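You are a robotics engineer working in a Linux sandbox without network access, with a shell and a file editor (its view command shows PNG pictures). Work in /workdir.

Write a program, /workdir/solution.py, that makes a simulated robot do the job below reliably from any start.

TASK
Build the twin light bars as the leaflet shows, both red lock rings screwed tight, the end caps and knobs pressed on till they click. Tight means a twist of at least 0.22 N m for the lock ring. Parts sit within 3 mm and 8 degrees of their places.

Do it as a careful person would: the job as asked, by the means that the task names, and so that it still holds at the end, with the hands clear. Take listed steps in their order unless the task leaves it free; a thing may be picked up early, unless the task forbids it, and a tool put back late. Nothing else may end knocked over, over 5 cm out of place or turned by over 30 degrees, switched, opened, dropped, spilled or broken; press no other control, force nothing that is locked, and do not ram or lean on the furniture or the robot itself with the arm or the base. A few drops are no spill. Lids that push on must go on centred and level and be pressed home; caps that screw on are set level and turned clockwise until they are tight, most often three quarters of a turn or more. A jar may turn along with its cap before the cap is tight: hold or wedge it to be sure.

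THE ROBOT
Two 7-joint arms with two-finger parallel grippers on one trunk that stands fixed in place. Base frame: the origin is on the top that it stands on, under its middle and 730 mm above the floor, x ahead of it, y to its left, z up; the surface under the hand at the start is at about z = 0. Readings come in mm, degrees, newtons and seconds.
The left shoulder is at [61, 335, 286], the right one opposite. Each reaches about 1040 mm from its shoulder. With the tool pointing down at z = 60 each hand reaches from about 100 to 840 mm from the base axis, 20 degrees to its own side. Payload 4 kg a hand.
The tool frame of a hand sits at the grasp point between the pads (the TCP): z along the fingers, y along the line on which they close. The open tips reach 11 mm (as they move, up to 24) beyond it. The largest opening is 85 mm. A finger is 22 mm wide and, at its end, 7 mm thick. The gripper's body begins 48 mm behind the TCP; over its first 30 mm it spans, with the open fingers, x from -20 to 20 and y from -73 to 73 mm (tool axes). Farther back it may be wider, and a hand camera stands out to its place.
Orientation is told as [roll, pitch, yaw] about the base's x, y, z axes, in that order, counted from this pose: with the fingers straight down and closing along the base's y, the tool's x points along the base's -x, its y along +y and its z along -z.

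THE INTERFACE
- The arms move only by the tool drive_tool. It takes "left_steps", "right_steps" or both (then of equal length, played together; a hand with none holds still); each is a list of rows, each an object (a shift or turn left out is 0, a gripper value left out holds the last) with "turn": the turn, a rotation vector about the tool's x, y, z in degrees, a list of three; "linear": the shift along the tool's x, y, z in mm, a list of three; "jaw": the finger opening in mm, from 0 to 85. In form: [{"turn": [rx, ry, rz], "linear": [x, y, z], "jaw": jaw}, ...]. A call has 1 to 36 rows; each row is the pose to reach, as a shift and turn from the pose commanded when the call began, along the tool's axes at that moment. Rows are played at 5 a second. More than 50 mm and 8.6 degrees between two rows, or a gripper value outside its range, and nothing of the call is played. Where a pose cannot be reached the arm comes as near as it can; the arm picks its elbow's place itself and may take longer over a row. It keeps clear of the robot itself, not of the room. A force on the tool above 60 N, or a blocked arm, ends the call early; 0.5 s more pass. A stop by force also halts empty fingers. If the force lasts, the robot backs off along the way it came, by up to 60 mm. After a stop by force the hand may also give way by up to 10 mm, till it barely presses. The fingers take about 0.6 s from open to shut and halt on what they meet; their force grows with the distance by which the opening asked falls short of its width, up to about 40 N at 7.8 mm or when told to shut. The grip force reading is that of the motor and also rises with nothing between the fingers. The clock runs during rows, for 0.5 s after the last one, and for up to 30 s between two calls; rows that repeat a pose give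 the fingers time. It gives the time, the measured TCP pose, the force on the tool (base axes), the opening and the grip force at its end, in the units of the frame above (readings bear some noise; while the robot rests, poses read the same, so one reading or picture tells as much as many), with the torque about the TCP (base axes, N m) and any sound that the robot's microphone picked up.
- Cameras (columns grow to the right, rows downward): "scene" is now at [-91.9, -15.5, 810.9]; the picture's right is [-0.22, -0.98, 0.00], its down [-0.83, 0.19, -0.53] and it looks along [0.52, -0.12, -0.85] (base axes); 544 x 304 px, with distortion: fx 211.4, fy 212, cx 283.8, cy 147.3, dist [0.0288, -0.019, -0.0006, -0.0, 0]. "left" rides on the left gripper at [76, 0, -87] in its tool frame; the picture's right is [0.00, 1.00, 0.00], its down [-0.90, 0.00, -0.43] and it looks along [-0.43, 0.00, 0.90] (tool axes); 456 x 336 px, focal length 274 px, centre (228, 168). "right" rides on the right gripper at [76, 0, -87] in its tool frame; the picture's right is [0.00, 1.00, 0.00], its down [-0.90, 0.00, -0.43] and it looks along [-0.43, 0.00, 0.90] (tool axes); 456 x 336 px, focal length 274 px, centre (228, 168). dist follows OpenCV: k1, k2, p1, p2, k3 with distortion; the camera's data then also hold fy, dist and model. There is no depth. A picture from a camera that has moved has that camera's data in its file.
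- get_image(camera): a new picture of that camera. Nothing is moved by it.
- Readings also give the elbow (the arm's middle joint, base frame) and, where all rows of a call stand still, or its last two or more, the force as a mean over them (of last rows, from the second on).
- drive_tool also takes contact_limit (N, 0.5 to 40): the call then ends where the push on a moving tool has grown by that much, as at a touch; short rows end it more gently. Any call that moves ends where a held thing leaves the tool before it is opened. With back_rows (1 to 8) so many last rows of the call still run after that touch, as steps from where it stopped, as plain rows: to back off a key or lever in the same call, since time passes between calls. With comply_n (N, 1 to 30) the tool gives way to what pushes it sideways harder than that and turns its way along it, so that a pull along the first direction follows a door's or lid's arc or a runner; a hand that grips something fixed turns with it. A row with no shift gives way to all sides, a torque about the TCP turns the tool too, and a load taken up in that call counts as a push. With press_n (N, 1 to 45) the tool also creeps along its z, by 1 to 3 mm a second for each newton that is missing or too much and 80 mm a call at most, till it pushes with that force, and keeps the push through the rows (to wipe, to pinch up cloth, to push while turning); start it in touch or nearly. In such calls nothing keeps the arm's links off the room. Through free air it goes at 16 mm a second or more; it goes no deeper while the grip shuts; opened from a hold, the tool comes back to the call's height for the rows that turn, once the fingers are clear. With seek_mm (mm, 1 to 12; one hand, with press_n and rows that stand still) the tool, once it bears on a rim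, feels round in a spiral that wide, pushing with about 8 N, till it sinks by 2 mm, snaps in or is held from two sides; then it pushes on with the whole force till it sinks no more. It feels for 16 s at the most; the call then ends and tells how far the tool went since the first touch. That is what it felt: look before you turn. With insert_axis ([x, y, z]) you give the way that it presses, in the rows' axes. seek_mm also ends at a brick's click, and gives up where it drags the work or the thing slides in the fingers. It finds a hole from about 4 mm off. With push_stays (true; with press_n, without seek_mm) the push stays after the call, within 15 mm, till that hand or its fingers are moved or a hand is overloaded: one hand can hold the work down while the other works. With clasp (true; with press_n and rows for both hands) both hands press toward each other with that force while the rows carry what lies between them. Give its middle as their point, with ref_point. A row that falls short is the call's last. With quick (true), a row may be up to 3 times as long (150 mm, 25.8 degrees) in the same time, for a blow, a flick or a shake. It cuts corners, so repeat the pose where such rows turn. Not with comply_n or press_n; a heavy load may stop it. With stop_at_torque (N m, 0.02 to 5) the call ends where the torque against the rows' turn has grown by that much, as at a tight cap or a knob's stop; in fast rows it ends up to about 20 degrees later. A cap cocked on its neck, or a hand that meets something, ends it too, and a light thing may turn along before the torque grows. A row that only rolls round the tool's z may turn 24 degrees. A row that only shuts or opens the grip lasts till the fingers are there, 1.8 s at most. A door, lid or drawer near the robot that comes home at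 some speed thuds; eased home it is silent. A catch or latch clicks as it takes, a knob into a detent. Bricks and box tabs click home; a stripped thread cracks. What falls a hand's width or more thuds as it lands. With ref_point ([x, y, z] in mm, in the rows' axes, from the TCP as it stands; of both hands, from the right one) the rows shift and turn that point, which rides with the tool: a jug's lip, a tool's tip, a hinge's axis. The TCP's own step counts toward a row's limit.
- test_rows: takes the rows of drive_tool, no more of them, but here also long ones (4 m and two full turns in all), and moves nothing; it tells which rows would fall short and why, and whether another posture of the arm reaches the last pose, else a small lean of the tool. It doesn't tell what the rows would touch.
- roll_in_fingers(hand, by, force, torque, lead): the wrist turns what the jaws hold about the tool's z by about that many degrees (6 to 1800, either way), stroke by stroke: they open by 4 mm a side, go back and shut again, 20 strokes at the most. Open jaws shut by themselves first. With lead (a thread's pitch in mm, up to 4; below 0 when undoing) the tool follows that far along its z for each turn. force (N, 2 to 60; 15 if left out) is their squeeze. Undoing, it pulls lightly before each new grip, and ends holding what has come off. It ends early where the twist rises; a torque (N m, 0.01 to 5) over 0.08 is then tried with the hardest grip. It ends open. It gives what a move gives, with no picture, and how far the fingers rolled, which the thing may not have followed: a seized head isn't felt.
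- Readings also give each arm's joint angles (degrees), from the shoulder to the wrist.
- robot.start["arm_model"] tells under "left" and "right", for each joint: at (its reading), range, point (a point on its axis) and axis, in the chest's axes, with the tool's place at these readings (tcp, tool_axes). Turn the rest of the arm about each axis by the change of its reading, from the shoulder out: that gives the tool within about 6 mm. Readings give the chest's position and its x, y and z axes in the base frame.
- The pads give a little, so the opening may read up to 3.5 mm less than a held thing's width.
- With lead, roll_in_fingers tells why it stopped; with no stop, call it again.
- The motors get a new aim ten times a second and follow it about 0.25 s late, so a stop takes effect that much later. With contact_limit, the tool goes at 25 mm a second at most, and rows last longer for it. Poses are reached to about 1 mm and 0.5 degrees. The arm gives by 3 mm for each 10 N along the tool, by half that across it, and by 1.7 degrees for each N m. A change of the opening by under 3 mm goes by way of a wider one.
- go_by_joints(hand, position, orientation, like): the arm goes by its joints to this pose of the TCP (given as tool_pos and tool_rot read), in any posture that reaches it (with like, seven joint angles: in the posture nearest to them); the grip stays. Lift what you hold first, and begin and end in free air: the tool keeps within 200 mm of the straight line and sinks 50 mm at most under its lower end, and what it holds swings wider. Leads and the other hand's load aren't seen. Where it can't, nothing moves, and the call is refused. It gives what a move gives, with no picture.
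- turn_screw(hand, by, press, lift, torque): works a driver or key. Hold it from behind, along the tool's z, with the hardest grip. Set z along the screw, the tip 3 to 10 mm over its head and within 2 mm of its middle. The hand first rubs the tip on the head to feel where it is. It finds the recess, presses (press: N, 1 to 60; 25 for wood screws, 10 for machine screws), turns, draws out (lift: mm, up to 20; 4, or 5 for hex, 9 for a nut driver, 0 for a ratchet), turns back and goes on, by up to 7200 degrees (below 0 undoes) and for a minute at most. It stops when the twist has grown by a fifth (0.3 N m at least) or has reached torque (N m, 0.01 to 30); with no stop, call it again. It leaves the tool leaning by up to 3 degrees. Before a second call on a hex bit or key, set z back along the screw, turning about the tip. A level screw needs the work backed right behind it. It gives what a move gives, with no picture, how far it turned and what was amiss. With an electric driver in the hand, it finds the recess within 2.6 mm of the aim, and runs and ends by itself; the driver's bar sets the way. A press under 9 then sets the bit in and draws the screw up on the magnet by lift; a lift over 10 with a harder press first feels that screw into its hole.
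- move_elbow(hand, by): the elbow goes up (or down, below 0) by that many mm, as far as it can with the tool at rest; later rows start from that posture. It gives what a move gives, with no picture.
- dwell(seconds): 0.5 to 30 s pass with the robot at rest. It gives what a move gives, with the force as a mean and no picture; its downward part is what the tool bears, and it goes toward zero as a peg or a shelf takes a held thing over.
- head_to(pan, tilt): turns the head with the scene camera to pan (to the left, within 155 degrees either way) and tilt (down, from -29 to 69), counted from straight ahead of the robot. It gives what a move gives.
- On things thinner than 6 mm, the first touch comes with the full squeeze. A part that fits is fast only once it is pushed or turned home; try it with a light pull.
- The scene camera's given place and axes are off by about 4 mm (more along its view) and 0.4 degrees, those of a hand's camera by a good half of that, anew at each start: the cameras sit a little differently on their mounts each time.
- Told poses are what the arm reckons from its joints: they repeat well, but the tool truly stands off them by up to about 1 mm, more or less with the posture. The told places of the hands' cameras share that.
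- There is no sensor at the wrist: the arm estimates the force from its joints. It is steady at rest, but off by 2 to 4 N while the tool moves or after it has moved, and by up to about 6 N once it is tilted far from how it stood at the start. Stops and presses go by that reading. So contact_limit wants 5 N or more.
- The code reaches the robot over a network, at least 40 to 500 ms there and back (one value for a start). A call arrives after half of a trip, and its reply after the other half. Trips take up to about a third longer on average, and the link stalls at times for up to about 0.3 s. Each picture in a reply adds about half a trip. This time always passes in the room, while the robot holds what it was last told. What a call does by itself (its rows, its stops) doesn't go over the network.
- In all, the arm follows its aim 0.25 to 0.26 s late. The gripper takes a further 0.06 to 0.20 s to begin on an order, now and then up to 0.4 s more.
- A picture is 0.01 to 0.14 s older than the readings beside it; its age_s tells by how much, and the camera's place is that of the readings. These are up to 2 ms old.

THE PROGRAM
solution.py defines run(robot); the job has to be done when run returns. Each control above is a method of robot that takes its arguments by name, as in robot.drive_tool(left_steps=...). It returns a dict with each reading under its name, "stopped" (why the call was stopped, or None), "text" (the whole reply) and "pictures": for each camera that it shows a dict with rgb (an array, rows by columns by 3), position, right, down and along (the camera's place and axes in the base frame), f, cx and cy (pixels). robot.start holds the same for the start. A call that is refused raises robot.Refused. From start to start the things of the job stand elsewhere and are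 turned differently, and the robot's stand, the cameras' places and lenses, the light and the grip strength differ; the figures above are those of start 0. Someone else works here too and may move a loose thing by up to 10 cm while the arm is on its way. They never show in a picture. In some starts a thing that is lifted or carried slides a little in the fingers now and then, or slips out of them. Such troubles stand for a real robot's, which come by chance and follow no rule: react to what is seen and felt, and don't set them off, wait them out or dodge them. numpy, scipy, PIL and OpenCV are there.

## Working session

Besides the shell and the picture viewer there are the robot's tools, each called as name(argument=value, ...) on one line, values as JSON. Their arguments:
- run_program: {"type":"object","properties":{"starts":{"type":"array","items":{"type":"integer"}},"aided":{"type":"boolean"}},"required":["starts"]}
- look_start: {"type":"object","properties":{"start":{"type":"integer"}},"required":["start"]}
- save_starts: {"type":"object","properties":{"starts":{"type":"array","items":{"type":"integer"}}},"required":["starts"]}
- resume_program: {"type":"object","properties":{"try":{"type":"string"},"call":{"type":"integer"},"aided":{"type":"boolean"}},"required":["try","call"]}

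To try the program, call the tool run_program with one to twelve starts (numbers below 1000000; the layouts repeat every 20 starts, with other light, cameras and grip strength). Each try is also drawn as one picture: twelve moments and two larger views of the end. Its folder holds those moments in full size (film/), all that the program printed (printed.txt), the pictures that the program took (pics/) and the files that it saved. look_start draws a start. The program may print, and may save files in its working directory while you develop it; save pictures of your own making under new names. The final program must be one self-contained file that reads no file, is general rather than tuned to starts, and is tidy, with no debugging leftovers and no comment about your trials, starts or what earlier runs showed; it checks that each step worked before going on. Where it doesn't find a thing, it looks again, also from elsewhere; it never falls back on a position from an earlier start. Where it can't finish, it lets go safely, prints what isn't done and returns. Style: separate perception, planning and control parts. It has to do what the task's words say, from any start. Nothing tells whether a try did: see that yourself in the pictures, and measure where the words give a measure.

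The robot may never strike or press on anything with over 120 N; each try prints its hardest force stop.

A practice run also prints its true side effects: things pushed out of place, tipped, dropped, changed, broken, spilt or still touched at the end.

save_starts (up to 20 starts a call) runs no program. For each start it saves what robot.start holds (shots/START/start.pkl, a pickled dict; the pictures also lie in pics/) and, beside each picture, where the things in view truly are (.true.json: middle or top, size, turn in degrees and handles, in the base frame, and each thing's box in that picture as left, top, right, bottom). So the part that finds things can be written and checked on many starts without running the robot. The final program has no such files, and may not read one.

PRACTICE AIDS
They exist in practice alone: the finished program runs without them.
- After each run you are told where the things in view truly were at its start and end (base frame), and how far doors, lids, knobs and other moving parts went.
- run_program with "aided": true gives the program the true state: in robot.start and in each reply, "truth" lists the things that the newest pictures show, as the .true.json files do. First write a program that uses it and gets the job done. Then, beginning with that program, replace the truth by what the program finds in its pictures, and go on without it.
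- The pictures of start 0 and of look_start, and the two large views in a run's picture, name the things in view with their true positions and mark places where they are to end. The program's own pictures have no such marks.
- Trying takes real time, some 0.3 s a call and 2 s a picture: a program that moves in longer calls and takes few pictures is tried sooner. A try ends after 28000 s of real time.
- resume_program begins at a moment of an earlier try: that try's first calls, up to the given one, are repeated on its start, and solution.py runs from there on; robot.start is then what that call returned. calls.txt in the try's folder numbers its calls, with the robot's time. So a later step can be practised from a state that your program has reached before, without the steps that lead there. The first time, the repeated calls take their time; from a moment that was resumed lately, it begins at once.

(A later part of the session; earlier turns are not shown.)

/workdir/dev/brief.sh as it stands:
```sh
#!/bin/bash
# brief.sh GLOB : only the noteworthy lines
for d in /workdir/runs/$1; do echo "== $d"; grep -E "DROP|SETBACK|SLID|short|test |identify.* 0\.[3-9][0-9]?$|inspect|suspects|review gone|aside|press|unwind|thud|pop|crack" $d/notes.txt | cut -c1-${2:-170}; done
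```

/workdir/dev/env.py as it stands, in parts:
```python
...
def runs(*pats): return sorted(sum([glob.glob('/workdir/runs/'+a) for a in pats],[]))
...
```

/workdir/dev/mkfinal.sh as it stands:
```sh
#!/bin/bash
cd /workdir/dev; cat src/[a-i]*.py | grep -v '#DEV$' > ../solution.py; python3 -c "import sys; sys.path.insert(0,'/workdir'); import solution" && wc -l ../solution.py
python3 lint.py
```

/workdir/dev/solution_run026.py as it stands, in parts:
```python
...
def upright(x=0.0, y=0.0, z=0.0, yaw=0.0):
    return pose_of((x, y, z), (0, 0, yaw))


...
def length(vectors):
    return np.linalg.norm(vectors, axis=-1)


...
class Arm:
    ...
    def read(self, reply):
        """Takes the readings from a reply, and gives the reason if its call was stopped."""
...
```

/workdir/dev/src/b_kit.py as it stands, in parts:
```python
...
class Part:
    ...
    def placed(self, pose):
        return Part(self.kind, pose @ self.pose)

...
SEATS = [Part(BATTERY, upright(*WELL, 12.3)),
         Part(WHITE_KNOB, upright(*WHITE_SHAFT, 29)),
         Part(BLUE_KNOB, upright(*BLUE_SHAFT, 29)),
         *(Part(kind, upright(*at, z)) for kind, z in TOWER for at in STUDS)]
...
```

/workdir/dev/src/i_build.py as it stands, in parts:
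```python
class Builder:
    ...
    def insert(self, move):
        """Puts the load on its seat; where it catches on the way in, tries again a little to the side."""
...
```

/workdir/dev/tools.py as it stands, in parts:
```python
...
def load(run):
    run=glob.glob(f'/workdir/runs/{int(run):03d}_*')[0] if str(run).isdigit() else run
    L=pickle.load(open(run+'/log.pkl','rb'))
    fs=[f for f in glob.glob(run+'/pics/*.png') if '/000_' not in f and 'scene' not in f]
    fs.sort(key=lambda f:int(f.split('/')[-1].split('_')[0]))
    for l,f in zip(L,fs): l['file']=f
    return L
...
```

```bash
cd /workdir/dev; for s in 116 118 111 109; do ./brief.sh 027_start$s 190 | grep -v " test \|inspect\|suspects" | head -50; done
```

```text
== /workdir/runs/027_start116
    -1 DROPS [('foot adapter', 1), ('battery pack', 1)]
    -1 short [ 380. -470.  370.] [ 0. -0.  0.] -119.99999999999997 [ 383.8 -401.8  340.7] [119.4 -60.   51.1  98.6  49.7 117.4 175.4] ['right hand out of reach, approached as far as the arm 
    -1 short [ 383.8 -401.8  370. ] [-0.  -0.2  0. ] 54.499825466853274 [ 383.1 -399.5  347. ] [119.6 -59.1  51.1  97.7  49.2 117.7 175.1] ['right hand out of reach, approached as far as the
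    51 DROP battery pack [ 434.6 -113.4   43. ]
    51 SETBACK the battery pack slipped out of the fingers
    70 identify battery pack [424.  -93.   15.1] lean 0 0.79 0.97 overlap 0 0.78
    77 SETBACK the white knob slipped out of the fingers
    96 identify white knob [ 286.8 -123.3    8.6] lean 3 0.55 0.87 overlap 0.0 0.52
    100 DROP short push white knob
    101 press -0.4 ['snap']
    109 DROP foot adapter [329.8 -35.7  67. ]
    109 SETBACK the foot adapter slipped out of the fingers
    128 identify foot adapter [329.  -40.6  45.2] lean 29 0.63 0.81 overlap 0.0 0.56
    128 plan foot adapter aside left 12.9 20.8 [324.7 -46.8  58.8] [ 23.8 -16.8   0. ] 56 [220.    0.   28.5] [ 0. -0.  0.] 120 ends at lean 0
    135 identify foot adapter [220.2  -0.7  13.5] lean 0 0.74 0.78 overlap 0.0 0.65
    138 SETBACK the foot adapter slipped out of the fingers
    157 identify foot adapter [377.8  37.5  10.1] lean 102 0.55 0.79 overlap 0.0 0.49
    157 plan foot adapter aside left 78.0 35.4 [380.7  36.2  29.8] [13.2  1.8 -0. ] -125 [226.3 -90.   31.9] [-0. 30.  0.] 0 ends at lean 90
    157 plan foot adapter aside left 79.3 25.8 [378.6  31.   27.7] [ 2.6  3.1 -0. ] -92 [225.1   8.8  28.8] [-13.    7.5   0. ] 60 ends at lean 90
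    157 plan foot adapter aside left 79.2 25.8 [378.6  31.   27.7] [ 2.6  3.1 -0. ] 88 [228.8 -84.9  28.8] [-7.5 13.   0. ] -150 ends at lean 90
    157 plan foot adapter aside right 79.4 25.8 [378.6  31.   27.7] [ 2.6  3.1 -0. ] 88 [228.8 -84.9  28.8] [-7.5 13.   0. ] -150 ends at lean 90
    164 identify foot adapter [217.2 -84.3  10.6] lean 103 0.65 0.79 overlap 0.0 0.58
    164 plan foot adapter aside left 24.7 25.8 [214.  -85.7  28.8] [ 14.7 -24.4   0. ] 36 [204.4 -99.   23.4] [ 28.5 -49.4   0. ] -150 ends at lean 18
    164 plan foot adapter aside left 36.0 25.8 [221.9 -80.2  27.8] [  5.9 -12.2   0. ] -145 [225.    8.7  28.3] [-0.  0.  0.] -120 ends at lean 90
    164 plan foot adapter aside left 37.7 25.8 [225.1 -77.9  28.2] [-2.8 -0.   0. ] 35 [ 147.9 -164.5   27.7] [  7.5 -13.    0. ] -150 ends at lean 90
    164 plan foot adapter aside right 37.6 25.8 [225.1 -77.9  28.2] [-2.8 -0.   0. ] -145 [ 227.  -102.1   27.7] [13.   7.5 -0. ] 120 ends at lean 90
    167 short [ 221.4 -106.8   33.9] [ 28.1 -17.4   0. ] 124.00687973725272 [ 226.5 -103.5   61.4] [  15.    28.4  -30.   144.8    8.     1.3 -108.3] ['right hand out of reach, approached as
    167 SETBACK the right arm fell short
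    203 identify foot adapter [215.9 -82.7   9. ] lean 116 0.5 0.56 overlap 0.0 0.37
    203 plan foot adapter aside right 41.9 25.8 [220.5 -78.6  28.4] [  4.1 -10.2   0. ] 35 [206.    0.   27.7] [ -0. -15.   0.] 180 ends at lean 90
    203 plan foot adapter aside left 53.2 25.8 [227.2 -73.9  28.2] [-21.2  27.1   0. ] 34 [ 138.7 -157.5   24.1] [ -0. -60.   0.] 180 ends at lean 90
    206 short [ 138.8 -154.4   33. ] [ -9.1 -60.5   0. ] -171.24759299322375 [ 138.3 -155.3   40.8] [  97.9   65.7  -23.5   94.3   77.2   86.2 -175.1] ["left hand out of reach, approached as
    206 SETBACK the left arm fell short
    206 SETBACK the foot adapter slipped out of the fingers
    225 identify foot adapter [ 187.4 -175.7   10.4] lean 103 0.63 0.77 overlap 0.0 0.55
    225 plan foot adapter aside right 26.7 25.8 [ 187.1 -171.4   27.5] [-42.8  -6.5   0. ] -79 [211.7 -75.5  26.2] [-36.4 -21.    0. ] 120 ends at lean 18
    232 identify foot adapter [215.4 -84.7  13.7] lean 0 0.72 0.81 overlap 0.0 0.65
    239 DROP fake slide foot adapter [-4.1 -5.8  1.9]
    239 short [ 321.3 -232.9   90.5] [-27.2 -20.5   0. ] -43.26046421129335 [ 320.5 -228.4   91.5] [  95.   101.5  128.2  140.3  -66.5   93.6 -165. ] ["right hand out of reach, approached as
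    239 short [ 380. -470.  396.] [ 0. -0.  0.] -119.99999999999999 [ 360.4 -396.6  301.3] [  38.5   68.1  144.5  113.5  -48.5  117.5 -175.2] ['right hand out of reach, approached as far as 
    239 short [ 360.4 -396.6  396. ] [-6.7 -6.2  0. ] -93.03637907482192 [ 359.  -396.6  307.9] [  38.6   67.4  144.9  112.7  -47.9  117.7 -175.2] ['right hand out of reach, approached as fa
    240 SETBACK the foot adapter has slid in the fingers
    245 identify foot adapter [220.3  -2.9  13.7] lean 0 0.74 0.81 overlap 0.0 0.67
    279 SETBACK the light stick has slid in the fingers
    284 identify light stick [395.7  99.5  54.3] lean 1 0.48 0.78 overlap 0.0 0.42
    348 DROP short push end cap
    349 press -0.1 ['snap']
== /workdir/runs/027_start118
    -1 DROPS [('foot adapter', 2), ('battery pack', 1)]
    51 DROP battery pack [189.9 -53.2  58.6]
    51 SETBACK the battery pack slipped out of the fingers
    70 identify battery pack [116.6 -69.5  18.2] lean 91 0.68 0.98 overlap 0 0.68
    76 short [ -78.3 -105.4  216.2] [ 0. -0.  0.] 29.999999999999986 [  4.8  70.7 264.2] [ 49.9  38.1 -81.1  94.9  38.2  80.5 -13.1] ["right hand out of reach, approached as far as the arm c
    76 short [ 380. -470.  370.] [ 0. -0.  0.] -119.99999999999997 [  4.7  70.8 264.4] [ 49.9  38.1 -81.1  94.8  38.1  80.6 -13.2] ["right hand out of reach, approached as far as the arm can
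    76 short [ -78.3 -105.4  216.2] [ 0. -0.  0.] 29.999999999999986 [-15.3 -77.7 248. ] [ -29.     1.  -131.6  119.     0.7   61.8   76.5] ["right hand out of reach, approached as far as th
    81 short [380. 470. 370.] [ 0. -0.  0.] 119.99999999999997 [-17.8 -77.3 338.5] [ 54.6  38.5 -87.7  82.4  38.5  94.6   4.7] ["left hand out of reach, approached as far as the arm can: row
    85 plan battery pack aside right 30.4 56 [123.3 -71.5  28.1] [ 4.6 15.2 -0. ] 164 [ 330.  -202.4   28.7] [57. -0.  0.] -90 ends at lean 18
    85 plan battery pack aside left 30.7 56 [115.9 -69.4  30.3] [ 4.6 15.2 -0. ] 164 [  59.8 -113.4   22. ] [ 28.5 -49.4   0. ] -150 ends at lean 18
    86 SETBACK the battery pack is not where it was
    100 review gone foot adapter [203.3 -57.5   0. ] 0.32
    105 identify battery pack [116.5 -69.5  18. ] lean 92 0.66 0.98 overlap 0 0.65
    109 identify foot adapter [206.1 -58.   12.6] lean 0 0.7 0.85 overlap 0.0 0.65
    112 short [-93.8  38.3 312.8] [-10.  -17.3   0. ] -29.999999999999996 [-35.7  82.  300.3] [ -57.8  -24.  -154.2   80.1   -1.4   85.1   25.9] ["right hand out of reach, approached as far 
    112 short [ 380. -470.  370.] [ 0. -0.  0.] -119.99999999999997 [-17.9  58.6 302.7] [ -54.5  -20.5 -148.7   85.5   -2.1   83.1   26.2] ["right hand out of reach, approached as far as the
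    112 short [-17.9  58.6 370. ] [-5.4 -8.9  0. ] -58.90551645570716 [-17.8  59.2 308.5] [ -54.5  -20.4 -148.5   84.5   -2.    84.1   26.3] ["right hand out of reach, approached as far as t
    112 short [-93.8  38.3 312.8] [-10.  -17.3   0. ] -29.999999999999986 [ 26.6 -32.5 329.9] [ 48.7  18.5 -75.   96.3  23.6  92.   -4.5] ["right hand out of reach, approached as far as the 
    120 short [380. 470. 370.] [ 0. -0.  0.] 119.99999999999997 [-22.  -80.3 338.1] [ 55.5  38.1 -86.5  82.   38.3  94.1   4.7] ["left hand out of reach, approached as far as the arm can: ro
    124 identify end cap [ 25.7 146.    9.3] lean 2 0.82 0.98 overlap 0.0 0.81
    124 plan battery pack aside left 37.3 30.0 [116.9 -69.7  33. ] [ 0.9  1.5 -0. ] 74 [410.  65.  33.] [-0. -0.  0.] -120 ends at lean 90
    131 identify battery pack [410.6  64.6  17.6] lean 90 0.86 0.96 overlap 0 0.85
    131 plan battery pack aside right 25.6 56 [408.6  65.8  33.8] [15.  25.8 -0. ] -30 [ 330.  -211.2   23.3] [42. -0.  0.] 90 ends at lean 18
    138 identify battery pack [ 329.4 -194.3   15.2] lean 1 0.85 0.99 overlap 0 0.84
    147 DROP short push white knob
    148 press -0.5 ['snap']
    161 DROP foot adapter [ 399.6 -192.6   43.1]
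    161 SETBACK the foot adapter slipped out of the fingers
    180 identify foot adapter [ 382.5 -245.9   12.6] lean 0 0.67 0.84 overlap 0.0 0.62
    246 DROP short push end cap
    247 press -0.4 ['snap']
== /workdir/runs/027_start111
    -1 DROPS [('white knob', 1), ('battery pack', 1)]
    51 SETBACK the battery pack slipped out of the fingers
    70 identify battery pack [440.2 285.4  15.2] lean 0 0.69 0.98 overlap 0 0.69
    70 plan battery pack aside left 33.8 56 [440.2 285.4  26.5] [ 0. -0.  0.] -116 [220.    5.   26.5] [ 0. -0.  0.] 120 ends at lean 0
    70 plan battery pack aside left 34.0 56 [440.2 285.4  26.5] [ 0. -0.  0.] 64 [220.    5.   26.5] [ 0. -0.  0.] 90 ends at lean 0
    77 identify battery pack [222.    3.   14.8] lean 0 0.75 0.97 overlap 0 0.74
    84 DROP white knob [347.8  33.3 302.7]
    84 reply None ['thud'] [-0.6  1.   2.7]
    84 SETBACK the white knob slipped out of the fingers
    103 identify white knob [ 411.5 -117.3   10. ] lean 92 0.55 0.78 overlap 0.0 0.49
    103 plan white knob aside left 39.1 16.0 [ 408.6 -120.1   30.5] [ 7.7 -8.   0. ] -147 [222.5   5.   30.8] [ 0. -0.  0.] 150 ends at lean 90
    110 identify white knob [221.8   4.9   9.8] lean 90 0.56 0.61 overlap 0.0 0.44
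    110 plan white knob aside left 22.0 19.6 [216.6  -5.9  29.9] [14.8 -4.7  0. ] 57 [147.9 -77.5  28.2] [ 0. 57. -0.] 0 ends at lean 18
    117 identify white knob [138.5 -75.8   8.2] lean 4 0.55 0.99 overlap 0.0 0.55
    121 reply stopped in row 13 (right hand): the force on the tool changed by as much as was asked; the comm ['thud', 'snap'] [ 1.1 -1.9  1.4]
    121 push 0.1 ['thud', 'snap']
    152 SETBACK the light stick has slid in the fingers
    157 identify light stick [ 253.6 -131.8   53.5] lean 0 0.6 0.78 overlap 0.0 0.53
    188 DROP fake slide diffuser tube [-4.2  0.8 -4. ]
    200 SETBACK the diffuser tube does not go onto its seat
    205 identify diffuser tube [ 256.5 -142.2   38.9] lean 0 0.68 0.94 overlap 0.0 0.66
== /workdir/runs/027_start109
    -1 DROPS [('end cap', 2), ('battery pack', 1)]
    51 DROP battery pack [ 301.4 -108.7   67.3]
    51 SETBACK the battery pack slipped out of the fingers
    70 identify battery pack [ 332.7 -246.1   17.9] lean 90 0.89 0.96 overlap 0 0.88
    70 plan battery pack aside left 17.1 56 [ 316.9 -240.    23.5] [-21.8 -56.4   0. ] 159 [ 297.5 -167.1   31.9] [-15. -26.   0.] -30 ends at lean 0
    77 identify battery pack [ 303.5 -169.4   15.2] lean 0 0.88 0.98 overlap 0 0.87
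    91 DROP short push blue knob
    92 press -0.4 ['snap']
    157 DROP fake slide end cap [ 1.8 -2.8 -2.6]
    162 DROP end cap [292.5 -17.6 273. ]
    162 reply None ['thud'] [ 1.3  0.4 -0.6]
    162 SETBACK the end cap slipped out of the fingers
    181 identify end cap [296.5 134.  255.8] lean 3 0.84 0.91 overlap 1.0 0.8
    189 identify end cap [270.3 -30.6  37.6] lean 179 0.64 0.62 overlap 0.0 0.51
    189 plan end cap aside right 52.2 27.6 [265.1 -25.3  59.2] [-21.4 -20.6   0. ] -47 [ 348.8 -180.8   22.6] [30. 52. -0.] -30 ends at lean 90
    196 identify end cap [ 332.  -167.1   13.8] lean 90 0.8 0.98 overlap 0.0 0.79
    196 plan end cap aside left 20.4 27.6 [ 317.1 -161.7   31.1] [ -7.9 -30.1   0. ] -32 [ 312.5 -170.    25.1] [ -0. -60.   0.] 180 ends at lean 0
    203 identify end cap [ 330.3 -169.8    9.3] lean 0 0.85 0.99 overlap 0.0 0.85
    207 reply stopped in row 15 (left hand): the force on the tool changed by as much as was asked; the comma ['thud', 'snap'] [0.4 1.9 0.1]
    207 push -0.2 ['thud', 'snap']
```

```bash
cd /workdir/runs; for d in 0[12]*/; do [ -f $d/notes.txt ] || continue; awk -v d=$d '/DROP diffuser/{print d,$0; f=1; next} /SETBACK the diffuser tube slipped/{if(!f)print d,"REAL",$0; f=1} f&&/identify diffuser.*overlap 0.0/{print "      ->",$0; f=0}' $d/notes.txt | cut -c1-130; done; echo; echo "real slips:"; for d in 0[12]*/; do [ -f $d/notes.txt ] || continue; awk -v d=$d '/DROP [a-z]+ [a-z]+ \[/{f=1} /SETBACK.*slipped/{if(!f)printf "%s %s %s; ", d,$4,$5; f=0}' $d/notes.txt; done; ls -d 0[12]*/notes.txt | wc -l
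```

```text
021_start0/ REAL     349 SETBACK the diffuser tube slipped out of the fingers
      ->     365 identify diffuser tube [ 229.3 -225.8   13.9] lean 90 0.66 0.99 overlap 0.0 0.66
021_start17/     403 DROP diffuser tube [261.7 209.3 183.6]
      ->     419 identify diffuser tube [240.4 149.3  14.1] lean 90 0.68 0.99 overlap 0.0 0.68
021_start4/     401 DROP diffuser tube [293.7 -44.5 166.8]
      ->     417 identify diffuser tube [246.7 -75.6  14. ] lean 90 0.71 0.98 overlap 0.0 0.7
021_start6/     171 DROP diffuser tube [ 257.7 -304.5   69.5]
      ->     187 identify diffuser tube [ 216.  -309.2   13.8] lean 90 0.79 0.99 overlap 0.0 0.79
022_start1/     268 DROP diffuser tube [250.3 112.9 221. ]
      ->     287 identify diffuser tube [118.5 112.3  13.6] lean 90 0.63 0.99 overlap 0.0 0.63
022_start12/     199 DROP diffuser tube [ 270.9 -184.8   40.4]
      ->     218 identify diffuser tube [ 332.6 -188.1   13.5] lean 90 0.73 0.99 overlap 0.0 0.72
022_start13/     153 DROP diffuser tube [428.5 151.5  97.3]
      ->     172 identify diffuser tube [455.8 183.5  13.1] lean 90 0.29 0.86 overlap 0.0 0.27
022_start15/ REAL     299 SETBACK the diffuser tube slipped out of the fingers
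      ->     318 identify diffuser tube [207.4 118.2  39.4] lean 0 0.76 0.95 overlap 0.0 0.74
022_start15/     320 DROP diffuser tube [286.5 105.5 177. ]
      ->     339 identify diffuser tube [237.1 102.4  13.8] lean 89 0.66 0.98 overlap 0.0 0.65
022_start3/     148 DROP diffuser tube [ 258.4 -167.4   43. ]
      ->     167 identify diffuser tube [ 263.  -167.9   39.1] lean 0 0.72 0.92 overlap 0.0 0.69
023_start10/     192 DROP diffuser tube [421.9  98.3 114. ]
      ->     211 identify diffuser tube [362.1 114.3  41.1] lean 89 0.72 0.96 overlap 0.0 0.71
023_start16/     238 DROP diffuser tube [269.1   0.2 227.2]
      ->     257 identify diffuser tube [279.  -57.1  14.3] lean 90 0.61 0.99 overlap 0.0 0.61
023_start18/     183 DROP diffuser tube [289.6 150.  177. ]
      ->     202 identify diffuser tube [284.9 173.3  13.9] lean 90 0.67 0.99 overlap 0.0 0.66
025_start104/ REAL     191 SETBACK the diffuser tube slipped out of the fingers
      ->     210 identify diffuser tube [279.2 150.5  39.2] lean 0 0.76 0.94 overlap 0.0 0.74
027_start117/     147 DROP diffuser tube [261.5 208.1 182.1]
      ->     190 identify diffuser tube [ 46.5 -17.1  78. ] lean 80 0.16 0.23 overlap 0.0 0.08
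027_start119/     221 DROP diffuser tube [ 338.9 -169.6  213.8]
      ->     244 identify diffuser tube [273.6 -76.    1. ] lean 82 0.4 0.0 overlap 0.0 0.01

real slips:
017_start1/ foot adapter; 017_start14/ light stick; 021_start0/ lock ring; 021_start0/ diffuser tube; 022_start1/ light stick; 022_start1/ light stick; 022_start1/ light stick; 022_start15/ battery pack; 022_start15/ battery pack; 022_start15/ battery pack; 022_start15/ diffuser tube; 023_start14/ battery pack; 025_start104/ light stick; 025_start104/ diffuser tube; 027_start111/ battery pack; 027_start116/ white knob; 027_start116/ foot adapter; 027_start116/ foot adapter; 027_start119/ light stick; 54
```

View /workdir/runs/027_start119/film.png

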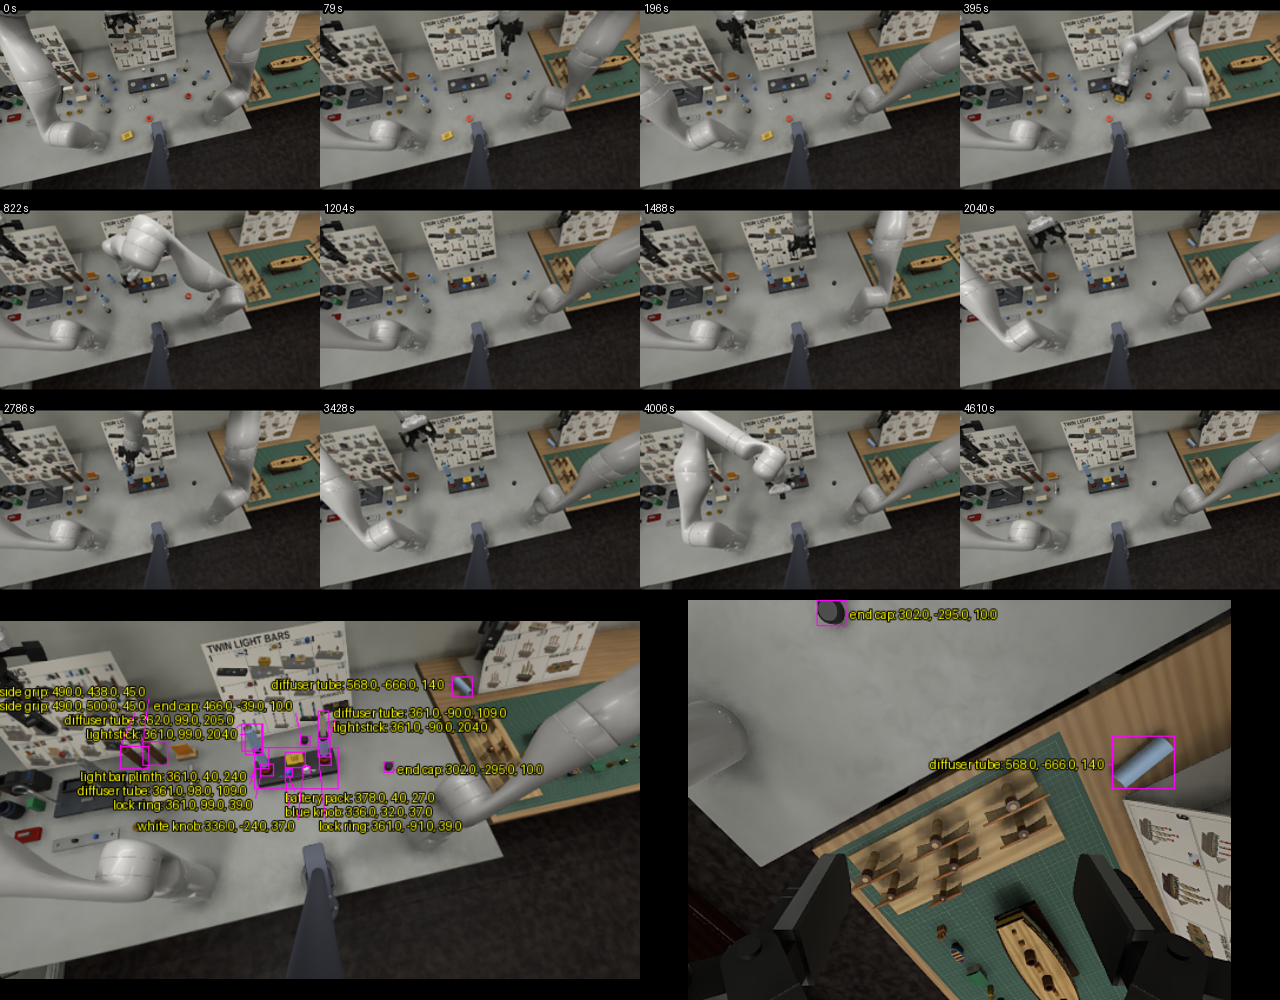

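```bash
cd /workdir/dev; rm -rf src_v2b; cp -r src src_v2b; cat > /tmp/tol.py <<'E'
import sys; sys.path.insert(0,'/workdir/dev')
exec(open('/workdir/dev/env.py').read())
for run in runs('025_*','027_start116','027_start118','027_start111','027_start109'):
    L=load(run); T=[l['truth'] for l in L if l['truth']][-1]
    P=[t for l in L for t in l['truth'] or [] if 'plinth' in t['name']][-1]
    k=[k for k in P if 'turn' in k or 'yaw' in k][0]
    pl=upright(*P['centre'][:2],0,P[k]); errs=[]
    for t in T:
        S=[s.placed(pl) for s in SEATS if s.kind.name==t['name']]
        if S: errs.append((min(length(s.middle-t['centre']) for s in S),t['name']))
    print(run[-12:],len(errs),'worst %.1f %s'%max(errs))
print(T[1])
E
python3 /tmp/tol.py; grep -h "roll" ../runs/025_start10[01]/notes.txt | cut -c1-260
```

```text
025_start100 15 worst 1.1 end cap
025_start101 15 worst 1.4 foot adapter
025_start102 15 worst 1.4 diffuser tube
025_start103 15 worst 1.7 diffuser tube
025_start104 15 worst 2.6 diffuser tube
025_start105 15 worst 2.2 diffuser tube
025_start106 15 worst 1.5 diffuser tube
025_start107 15 worst 1.1 end cap
027_start109 15 worst 1.4 diffuser tube
027_start111 15 worst 2.0 diffuser tube
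027_start116 15 worst 1.1 end cap
027_start118 15 worst 1.4 diffuser tube
{'name': 'foot adapter', 'centre': [295.0, 85.0, 53.0], 'size': [26.0, 26.0, 26.0], 'yaw': -180.0, 'tilt': 0, 'foot_top_z': [40.0, 66.0]}
    103 roll 940.0 [-0.9  0.6  0.7]
    103 roll 143.0 [-0.8  1.  -0.3]
    109 roll 950.0 [-0.6  0.1 -1.5]
    109 roll 143.0 [-0.6 -0.4 -2.2]
    124 roll 950.0 [-0.   0.4 -0.7]
    124 roll 119.0 [ 0.2  1.1 -1.4]
    130 roll 950.0 [ 0.2  0.2 -0.3]
    130 roll 143.0 [ 0.4  0.2 -0.5]
```

```bash
cd /workdir/dev; cat > /tmp/tol2.py <<'E'
import sys; sys.path.insert(0,'/workdir/dev')
exec(open('/workdir/dev/env.py').read())
import collections
H=collections.defaultdict(list); tl=collections.defaultdict(list)
for run in runs('02[0-357]_*'):
    try: L=load(run)
    except Exception: continue
    TT=[l['truth'] for l in L if l['truth']]
    if not TT: continue
    T=TT[-1]
    for r in [t for t in T if t['name']=='lock ring' and t['centre'][2]>30]:
        o=[]
        for t in sorted(T,key=lambda t:t['centre'][2]):
            d=np.subtract(t['centre'],r['centre'])[:2]
            if length(d)<10 and t is not r:
                H[t['name'],round(t['centre'][2]/20)].append(length(d)); tl[t['name']].append(t['tilt']); o.append(f"{t['name'][-4:]}{t['centre'][2]:.0f}:{d[0]:.0f},{d[1]:.0f}")
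        if '104' in run or '105' in run: print(run[-12:],r['centre'],*o)
for k,v in sorted(H.items()): print(k,len(v),dict(sorted(collections.Counter(np.round(v,1).tolist()).items())))
for k,v in tl.items(): print(k,collections.Counter(v))
E
python3 /tmp/tol2.py
```

```text
025_start104 [416.0, 54.0, 39.0] pter53:0,0 tick108:0,0 tube109:-1,0 tick204:0,0 tube205:0,1  cap256:0,0
025_start104 [413.0, -136.0, 39.0] pter53:0,0 tick108:0,1 tube109:1,2 tick204:0,1 tube205:0,2
025_start105 [339.0, 84.0, 39.0] pter53:0,0 tick108:1,0 tube109:0,0 tick204:1,0 tube205:1,0  cap256:1,0
025_start105 [338.0, -106.0, 39.0] pter53:0,0 tick108:0,1 tube109:0,0 tick204:0,1 tube205:-1,2
('diffuser tube', 5) 68 {0.0: 19, 1.0: 33, 1.4: 12, 2.0: 3, 2.2: 1}
('diffuser tube', 10) 65 {0.0: 11, 1.0: 36, 1.4: 14, 2.0: 2, 2.2: 2}
('end cap', 13) 32 {0.0: 16, 1.0: 12, 1.4: 4}
('foot adapter', 3) 66 {0.0: 51, 1.0: 15}
('light stick', 5) 68 {0.0: 44, 1.0: 21, 1.4: 3}
('light stick', 10) 68 {0.0: 30, 1.0: 29, 1.4: 9}
foot adapter Counter({0: 66})
light stick Counter({0: 136})
diffuser tube Counter({0: 129, 180: 4})
end cap Counter({0: 32})
```

```bash
cd /workdir/dev; ./mkfinal.sh; grep -n "note(\|DEV\|open(\|truth\|pickle\|label" ../solution.py; md5sum ../solution.py
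```

```text
1866 ../solution.py
unused: []
long: []
813:        heaps, _ = ndimage.label(cv2.morphologyEx(np.uint8(self.clutter > 0), cv2.MORPH_CLOSE, disc(40)))
47b1ab9633c7d7ff2cbb13917faffcb8  ../solution.py
```

run_program(starts=[316,317,318,319,300,301,302])

```text
start 316: the program ran to its end; ended at 1174 s after 492 calls; force stops 0; side effects: none; picture: runs/028_start316/film.png
truly, at the start (base frame, mm): light bar plinth middle [345.0, -110.0, 24.0], turned -90.0 degrees; foot adapter middle [253.0, -16.0, 13.0], turned -114.0 degrees; light stick middle [228.0, -228.0, 54.0], turned 69.0 degrees; diffuser tube middle [147.0, 68.0, 39.0], turned 168.0 degrees; light stick middle [391.0, 87.0, 54.0], turned -164.0 degrees; diffuser tube middle [234.0, 99.0, 39.0], turned 167.0 degrees; light stick middle [179.0, -411.0, 54.0], turned -76.0 degrees; diffuser tube middle [301.0, -329.0, 39.0], turned -69.0 degrees; light stick middle [443.0, -267.0, 54.0], turned -125.0 degrees; diffuser tube middle [358.0, -410.0, 39.0], turned 166.0 degrees; battery pack middle [434.0, -114.0, 15.0], turned 106.0 degrees; lock ring middle [151.0, 186.0, 8.0], turned -50.0 degrees; end cap middle [308.0, 66.0, 10.0], turned -99.0 degrees; blue knob middle [183.0, -215.0, 8.0], turned -96.0 degrees; lock ring middle [451.0, -383.0, 8.0], turned -29.0 degrees; end cap middle [537.0, -332.0, 10.0], turned 40.0 degrees
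truly, at the end (base frame, mm): light bar plinth middle [345.0, -110.0, 24.0], turned -90.0 degrees; light stick middle [345.0, -15.0, 204.0], turned 89.0 degrees; diffuser tube middle [345.0, -15.0, 205.0], turned 137.0 degrees; light stick middle [345.0, -15.0, 108.0], turned 180.0 degrees; diffuser tube middle [345.0, -15.0, 109.0], turned 147.0 degrees; light stick middle [345.0, -204.0, 204.0], turned -1.0 degrees; diffuser tube middle [346.0, -204.0, 205.0], turned -49.0 degrees; diffuser tube middle [344.0, -204.0, 109.0], turned -154.0 degrees; battery pack middle [362.0, -110.0, 27.0], turned 90.0 degrees; lock ring middle [345.0, -15.0, 39.0], turned -99.0 degrees; end cap middle [345.0, -15.0, 256.0], turned -109.0 degrees; blue knob middle [320.0, -82.0, 37.0], turned -76.0 degrees; lock ring middle [344.0, -205.0, 39.0], turned 96.0 degrees; end cap middle [345.0, -204.0, 256.0], turned -21.0 degrees; white knob middle [320.0, -138.0, 37.0], turned 92.0 degrees; side grip middle [490.0, 400.0, 45.0], turned -90.0 degrees
Setback: the lock ring is not where it was.
The twin light bars are built.

start 317: the program ran to its end; ended at 1090 s after 494 calls; force stops 0; side effects: none; picture: runs/028_start317/film.png
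truly, at the start (base frame, mm): light bar plinth middle [333.0, 58.0, 24.0], turned 89.0 degrees; foot adapter middle [336.0, 362.0, 13.0], turned 167.0 degrees; light stick middle [475.0, 53.0, 54.0], turned -38.0 degrees; diffuser tube middle [161.0, 342.0, 39.0], turned 56.0 degrees; light stick middle [420.0, 73.0, 54.0], turned 149.0 degrees; diffuser tube middle [470.0, 197.0, 39.0], turned -21.0 degrees; foot adapter middle [224.0, -57.0, 13.0], turned 169.0 degrees; light stick middle [395.0, -123.0, 54.0], turned -177.0 degrees; diffuser tube middle [270.0, -142.0, 39.0], turned 85.0 degrees; light stick middle [219.0, -179.0, 54.0], turned 101.0 degrees; diffuser tube middle [301.0, -207.0, 39.0], turned -142.0 degrees; battery pack middle [217.0, 111.0, 15.0], turned -141.0 degrees; lock ring middle [261.0, 236.0, 8.0], turned 54.0 degrees; end cap middle [409.0, 256.0, 10.0], turned -177.0 degrees; blue knob middle [149.0, 76.0, 8.0], turned 5.0 degrees; lock ring middle [428.0, -11.0, 8.0], turned 76.0 degrees
truly, at the end (base frame, mm): light bar plinth middle [333.0, 58.0, 24.0], turned 89.0 degrees; light stick middle [335.0, 153.0, 108.0], turned -1.0 degrees; diffuser tube middle [334.0, 153.0, 205.0], turned -15.0 degrees; light stick middle [331.0, -36.0, 108.0], turned 89.0 degrees; diffuser tube middle [336.0, 153.0, 109.0], turned -33.0 degrees; light stick middle [331.0, -36.0, 204.0], turned -92.0 degrees; diffuser tube middle [330.0, -36.0, 109.0], turned 134.0 degrees; light stick middle [335.0, 153.0, 204.0], turned 178.0 degrees; diffuser tube middle [330.0, -36.0, 205.0], turned -124.0 degrees; battery pack middle [316.0, 58.0, 27.0], turned -91.0 degrees; lock ring middle [335.0, 153.0, 39.0], turned 29.0 degrees; end cap middle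 [335.0, 153.0, 256.0], turned 162.0 degrees; blue knob middle [357.0, 30.0, 37.0], turned -76.0 degrees; lock ring middle [331.0, -37.0, 39.0], turned 81.0 degrees; end cap middle [331.0, -36.0, 256.0], turned -161.0 degrees; white knob middle [358.0, 86.0, 37.0], turned -51.0 degrees
Setback: the white knob is not where it was.
The twin light bars are built.

start 318: the program ran to its end; ended at 1913 s after 733 calls; force stops 0; side effects: none; picture: runs/028_start318/film.png
truly, at the start (base frame, mm): light bar plinth middle [295.0, -10.0, 24.0], turned -90.0 degrees; foot adapter middle [203.0, -57.0, 13.0], turned 174.0 degrees; light stick middle [97.0, 110.0, 54.0], turned -16.0 degrees; diffuser tube middle [318.0, 203.0, 39.0], turned 80.0 degrees; light stick middle [390.0, 231.0, 54.0], turned -10.0 degrees; diffuser tube middle [469.0, 203.0, 39.0], turned -180.0 degrees; foot adapter middle [400.0, -194.0, 13.0], turned -36.0 degrees; light stick middle [383.0, -88.0, 54.0], turned -113.0 degrees; diffuser tube middle [153.0, -144.0, 39.0], turned 48.0 degrees; light stick middle [200.0, 35.0, 54.0], turned 96.0 degrees; diffuser tube middle [108.0, 27.0, 39.0], turned 11.0 degrees; battery pack middle [70.0, -71.0, 15.0], turned 95.0 degrees; lock ring middle [153.0, 183.0, 8.0], turned -69.0 degrees; end cap middle [25.0, 145.0, 10.0], turned -89.0 degrees; blue knob middle [221.0, 155.0, 8.0], turned 67.0 degrees; lock ring middle [349.0, -268.0, 8.0], turned 180.0 degrees
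truly, at the end (base frame, mm): light bar plinth middle [295.0, -10.0, 24.0], turned -90.0 degrees; light stick middle [296.0, 85.0, 204.0], turned -1.0 degrees; diffuser tube middle [295.0, 84.0, 109.0], turned 80.0 degrees; light stick middle [295.0, 85.0, 108.0], turned -89.0 degrees; diffuser tube middle [295.0, 85.0, 205.0], turned 81.0 degrees; diffuser tube middle [294.0, -105.0, 109.0], turned 68.0 degrees; diffuser tube middle [295.0, -105.0, 205.0], turned 0.0 degrees; battery pack middle [312.0, -10.0, 27.0], turned -90.0 degrees; lock ring middle [296.0, 85.0, 39.0], turned -106.0 degrees; end cap middle [295.0, -105.0, 256.0], turned -140.0 degrees; blue knob middle [270.0, 18.0, 37.0], turned 136.0 degrees; lock ring middle [295.0, -105.0, 39.0], turned -167.0 degrees; end cap middle [296.0, 85.0, 256.0], turned 173.0 degrees; white knob middle [270.0, -38.0, 37.0], turned 38.0 degrees; side grip middle [440.0, 500.0, 45.0], turned -90.0 degrees; side grip middle [440.0, 438.0, 45.0], turned -90.0 degrees
Setback: the white knob is not where it was.
Setback: the white knob is not where it was.
Setback: the foot adapter has slid in the fingers.
Setback: the light stick has slid in the fingers.
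The twin light bars are built.

start 319: the program ran to its end; ended at 1019 s after 479 calls; force stops 0; side effects: none; picture: runs/028_start319/film.png
truly, at the start (base frame, mm): light bar plinth middle [361.0, 4.0, 24.0], turned -90.0 degrees; foot adapter middle [225.0, 135.0, 13.0], turned 120.0 degrees; light stick middle [231.0, 271.0, 54.0], turned 33.0 degrees; diffuser tube middle [432.0, 231.0, 39.0], turned 144.0 degrees; light stick middle [250.0, 45.0, 54.0], turned -2.0 degrees; diffuser tube middle [300.0, 277.0, 39.0], turned 63.0 degrees; foot adapter middle [427.0, -213.0, 13.0], turned 108.0 degrees; light stick middle [420.0, -266.0, 54.0], turned -82.0 degrees; diffuser tube middle [326.0, -381.0, 39.0], turned -34.0 degrees; light stick middle [178.0, -358.0, 54.0], turned -10.0 degrees; diffuser tube middle [346.0, -168.0, 39.0], turned -65.0 degrees; battery pack middle [56.0, 172.0, 15.0], turned 101.0 degrees; lock ring middle [128.0, 38.0, 8.0], turned -51.0 degrees; end cap middle [466.0, -39.0, 10.0], turned 167.0 degrees; blue knob middle [372.0, 220.0, 8.0], turned -52.0 degrees; lock ring middle [219.0, -230.0, 8.0], turned -121.0 degrees
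truly, at the end (base frame, mm): light bar plinth middle [361.0, 4.0, 24.0], turned -90.0 degrees; light stick middle [362.0, 100.0, 204.0], turned 0.0 degrees; diffuser tube middle [363.0, 100.0, 109.0], turned 114.0 degrees; light stick middle [362.0, 100.0, 108.0], turned 90.0 degrees; diffuser tube middle [359.0, -91.0, 205.0], turned -47.0 degrees; light stick middle [360.0, -91.0, 108.0], turned -91.0 degrees; diffuser tube middle [362.0, 100.0, 205.0], turned 36.0 degrees; light stick middle [359.0, -91.0, 204.0], turned 89.0 degrees; diffuser tube middle [359.0, -91.0, 109.0], turned -55.0 degrees; battery pack middle [378.0, 4.0, 27.0], turned 89.0 degrees; lock ring middle [360.0, -91.0, 39.0], turned -89.0 degrees; end cap middle [362.0, 100.0, 256.0], turned 176.0 degrees; blue knob middle [336.0, 32.0, 37.0], turned -52.0 degrees; lock ring middle [362.0, 99.0, 39.0], turned -104.0 degrees; end cap middle [359.0, -91.0, 256.0], turned 82.0 degrees; white knob middle [336.0, -23.0, 37.0], turned 123.0 degrees
Setback: the white knob is not where it was.
The twin light bars are built.

start 300: the program ran to its end; ended at 1088 s after 471 calls; force stops 0; side effects: none; picture: runs/028_start300/film.png
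truly, at the start (base frame, mm): light bar plinth middle [318.0, -47.0, 24.0], turned -90.0 degrees; foot adapter middle [468.0, 33.0, 13.0], turned 54.0 degrees; light stick middle [309.0, 267.0, 54.0], turned 96.0 degrees; diffuser tube middle [380.0, 193.0, 39.0], turned -135.0 degrees; light stick middle [445.0, 261.0, 54.0], turned -17.0 degrees; diffuser tube middle [143.0, 41.0, 39.0], turned -55.0 degrees; foot adapter middle [419.0, -411.0, 13.0], turned 10.0 degrees; light stick middle [318.0, -237.0, 54.0], turned -17.0 degrees; diffuser tube middle [132.0, -229.0, 39.0], turned 47.0 degrees; light stick middle [416.0, -77.0, 54.0], turned -79.0 degrees; diffuser tube middle [469.0, -63.0, 39.0], turned 138.0 degrees; battery pack middle [151.0, -155.0, 15.0], turned 136.0 degrees; lock ring middle [75.0, 103.0, 8.0], turned 114.0 degrees; end cap middle [278.0, 169.0, 10.0], turned 156.0 degrees; blue knob middle [194.0, 0.0, 8.0], turned 28.0 degrees; lock ring middle [396.0, -222.0, 8.0], turned -102.0 degrees
truly, at the end (base frame, mm): light bar plinth middle [317.0, -47.0, 24.0], turned -90.0 degrees; light stick middle [318.0, -142.0, 204.0], turned 1.0 degrees; diffuser tube middle [316.0, 47.0, 109.0], turned -164.0 degrees; light stick middle [316.0, 48.0, 204.0], turned -90.0 degrees; diffuser tube middle [315.0, 47.0, 205.0], turned -74.0 degrees; light stick middle [318.0, -142.0, 108.0], turned 1.0 degrees; diffuser tube middle [317.0, -141.0, 205.0], turned -22.0 degrees; diffuser tube middle [318.0, -142.0, 109.0], turned 118.0 degrees; battery pack middle [334.0, -47.0, 27.0], turned 90.0 degrees; lock ring middle [318.0, -142.0, 39.0], turned 50.0 degrees; end cap middle [316.0, 48.0, 256.0], turned 146.0 degrees; blue knob middle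 [292.0, -19.0, 37.0], turned 79.0 degrees; lock ring middle [317.0, 48.0, 39.0], turned -96.0 degrees; end cap middle [318.0, -142.0, 256.0], turned -126.0 degrees; white knob middle [293.0, -75.0, 37.0], turned 42.0 degrees; side grip middle [490.0, 500.0, 45.0], turned -90.0 degrees
Setback: the foot adapter is not where it was.
The twin light bars are built.

start 301: the program ran to its end; ended at 885 s after 426 calls; force stops 0; side effects: none; picture: runs/028_start301/film.png
truly, at the start (base frame, mm): light bar plinth middle [307.0, 20.0, 24.0], turned -90.0 degrees; foot adapter middle [434.0, -96.0, 13.0], turned -97.0 degrees; light stick middle [584.0, 256.0, 54.0], turned 5.0 degrees; diffuser tube middle [204.0, 135.0, 39.0], turned -161.0 degrees; light stick middle [355.0, 198.0, 54.0], turned 141.0 degrees; diffuser tube middle [183.0, 228.0, 39.0], turned -139.0 degrees; foot adapter middle [102.0, -185.0, 13.0], turned 149.0 degrees; light stick middle [431.0, 26.0, 54.0], turned -43.0 degrees; diffuser tube middle [405.0, 134.0, 39.0], turned -26.0 degrees; light stick middle [350.0, -274.0, 54.0], turned 157.0 degrees; diffuser tube middle [159.0, -29.0, 39.0], turned 39.0 degrees; battery pack middle [122.0, 37.0, 15.0], turned 162.0 degrees; lock ring middle [464.0, 211.0, 8.0], turned -29.0 degrees; end cap middle [337.0, 291.0, 10.0], turned 15.0 degrees; blue knob middle [455.0, -34.0, 8.0], turned -70.0 degrees; lock ring middle [414.0, -191.0, 8.0], turned -13.0 degrees
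truly, at the end (base frame, mm): light bar plinth middle [307.0, 20.0, 24.0], turned -90.0 degrees; light stick middle [308.0, 114.0, 204.0], turned -90.0 degrees; diffuser tube middle [308.0, 114.0, 205.0], turned -171.0 degrees; light stick middle [307.0, -75.0, 204.0], turned 179.0 degrees; diffuser tube middle [307.0, -74.0, 205.0], turned -170.0 degrees; light stick middle [308.0, 114.0, 108.0], turned 0.0 degrees; diffuser tube middle [309.0, 115.0, 109.0], turned -47.0 degrees; light stick middle [307.0, -75.0, 108.0], turned -91.0 degrees; diffuser tube middle [307.0, -75.0, 109.0], turned 48.0 degrees; battery pack middle [324.0, 20.0, 27.0], turned 90.0 degrees; lock ring middle [308.0, 115.0, 39.0], turned -102.0 degrees; end cap middle [307.0, -75.0, 256.0], turned -95.0 degrees; blue knob middle [282.0, 48.0, 37.0], turned -61.0 degrees; lock ring middle [307.0, -75.0, 39.0], turned 7.0 degrees; end cap middle [308.0, 114.0, 256.0], turned 64.0 degrees; white knob middle [282.0, -8.0, 37.0], turned -65.0 degrees
The twin light bars are built.

start 302: the program ran to its end; ended at 988 s after 425 calls; force stops 0; side effects: none; picture: runs/028_start302/film.png
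truly, at the start (base frame, mm): light bar plinth middle [327.0, -28.0, 24.0], turned -74.0 degrees; foot adapter middle [186.0, -55.0, 13.0], turned -143.0 degrees; light stick middle [361.0, 243.0, 54.0], turned 73.0 degrees; diffuser tube middle [477.0, 218.0, 39.0], turned -17.0 degrees; light stick middle [353.0, 291.0, 54.0], turned 5.0 degrees; diffuser tube middle [470.0, 69.0, 39.0], turned 149.0 degrees; foot adapter middle [473.0, -133.0, 13.0], turned 159.0 degrees; light stick middle [380.0, -347.0, 54.0], turned -17.0 degrees; diffuser tube middle [173.0, 35.0, 39.0], turned 4.0 degrees; light stick middle [432.0, -218.0, 54.0], turned 92.0 degrees; diffuser tube middle [133.0, -47.0, 39.0], turned 171.0 degrees; battery pack middle [232.0, 154.0, 15.0], turned 171.0 degrees; lock ring middle [396.0, 160.0, 8.0], turned 158.0 degrees; end cap middle [228.0, 291.0, 10.0], turned -87.0 degrees; blue knob middle [229.0, -215.0, 8.0], turned -167.0 degrees; lock ring middle [220.0, -285.0, 8.0], turned 53.0 degrees
truly, at the end (base frame, mm): light bar plinth middle [327.0, -28.0, 24.0], turned -74.0 degrees; light stick middle [300.0, 64.0, 204.0], turned -74.0 degrees; diffuser tube middle [354.0, -118.0, 205.0], turned -51.0 degrees; light stick middle [354.0, -119.0, 204.0], turned -73.0 degrees; diffuser tube middle [354.0, -118.0, 109.0], turned 145.0 degrees; light stick middle [354.0, -119.0, 108.0], turned 16.0 degrees; diffuser tube middle [300.0, 64.0, 109.0], turned -9.0 degrees; diffuser tube middle [300.0, 64.0, 205.0], turned -151.0 degrees; battery pack middle [344.0, -23.0, 27.0], turned -74.0 degrees; lock ring middle [301.0, 63.0, 39.0], turned 132.0 degrees; end cap middle [354.0, -119.0, 256.0], turned -21.0 degrees; blue knob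 middle [296.0, -8.0, 37.0], turned -102.0 degrees; lock ring middle [354.0, -119.0, 39.0], turned 66.0 degrees; end cap middle [300.0, 64.0, 256.0], turned 29.0 degrees; white knob middle [311.0, -62.0, 37.0], turned 102.0 degrees; side grip middle [490.0, 500.0, 45.0], turned -90.0 degrees
The twin light bars are built.
```

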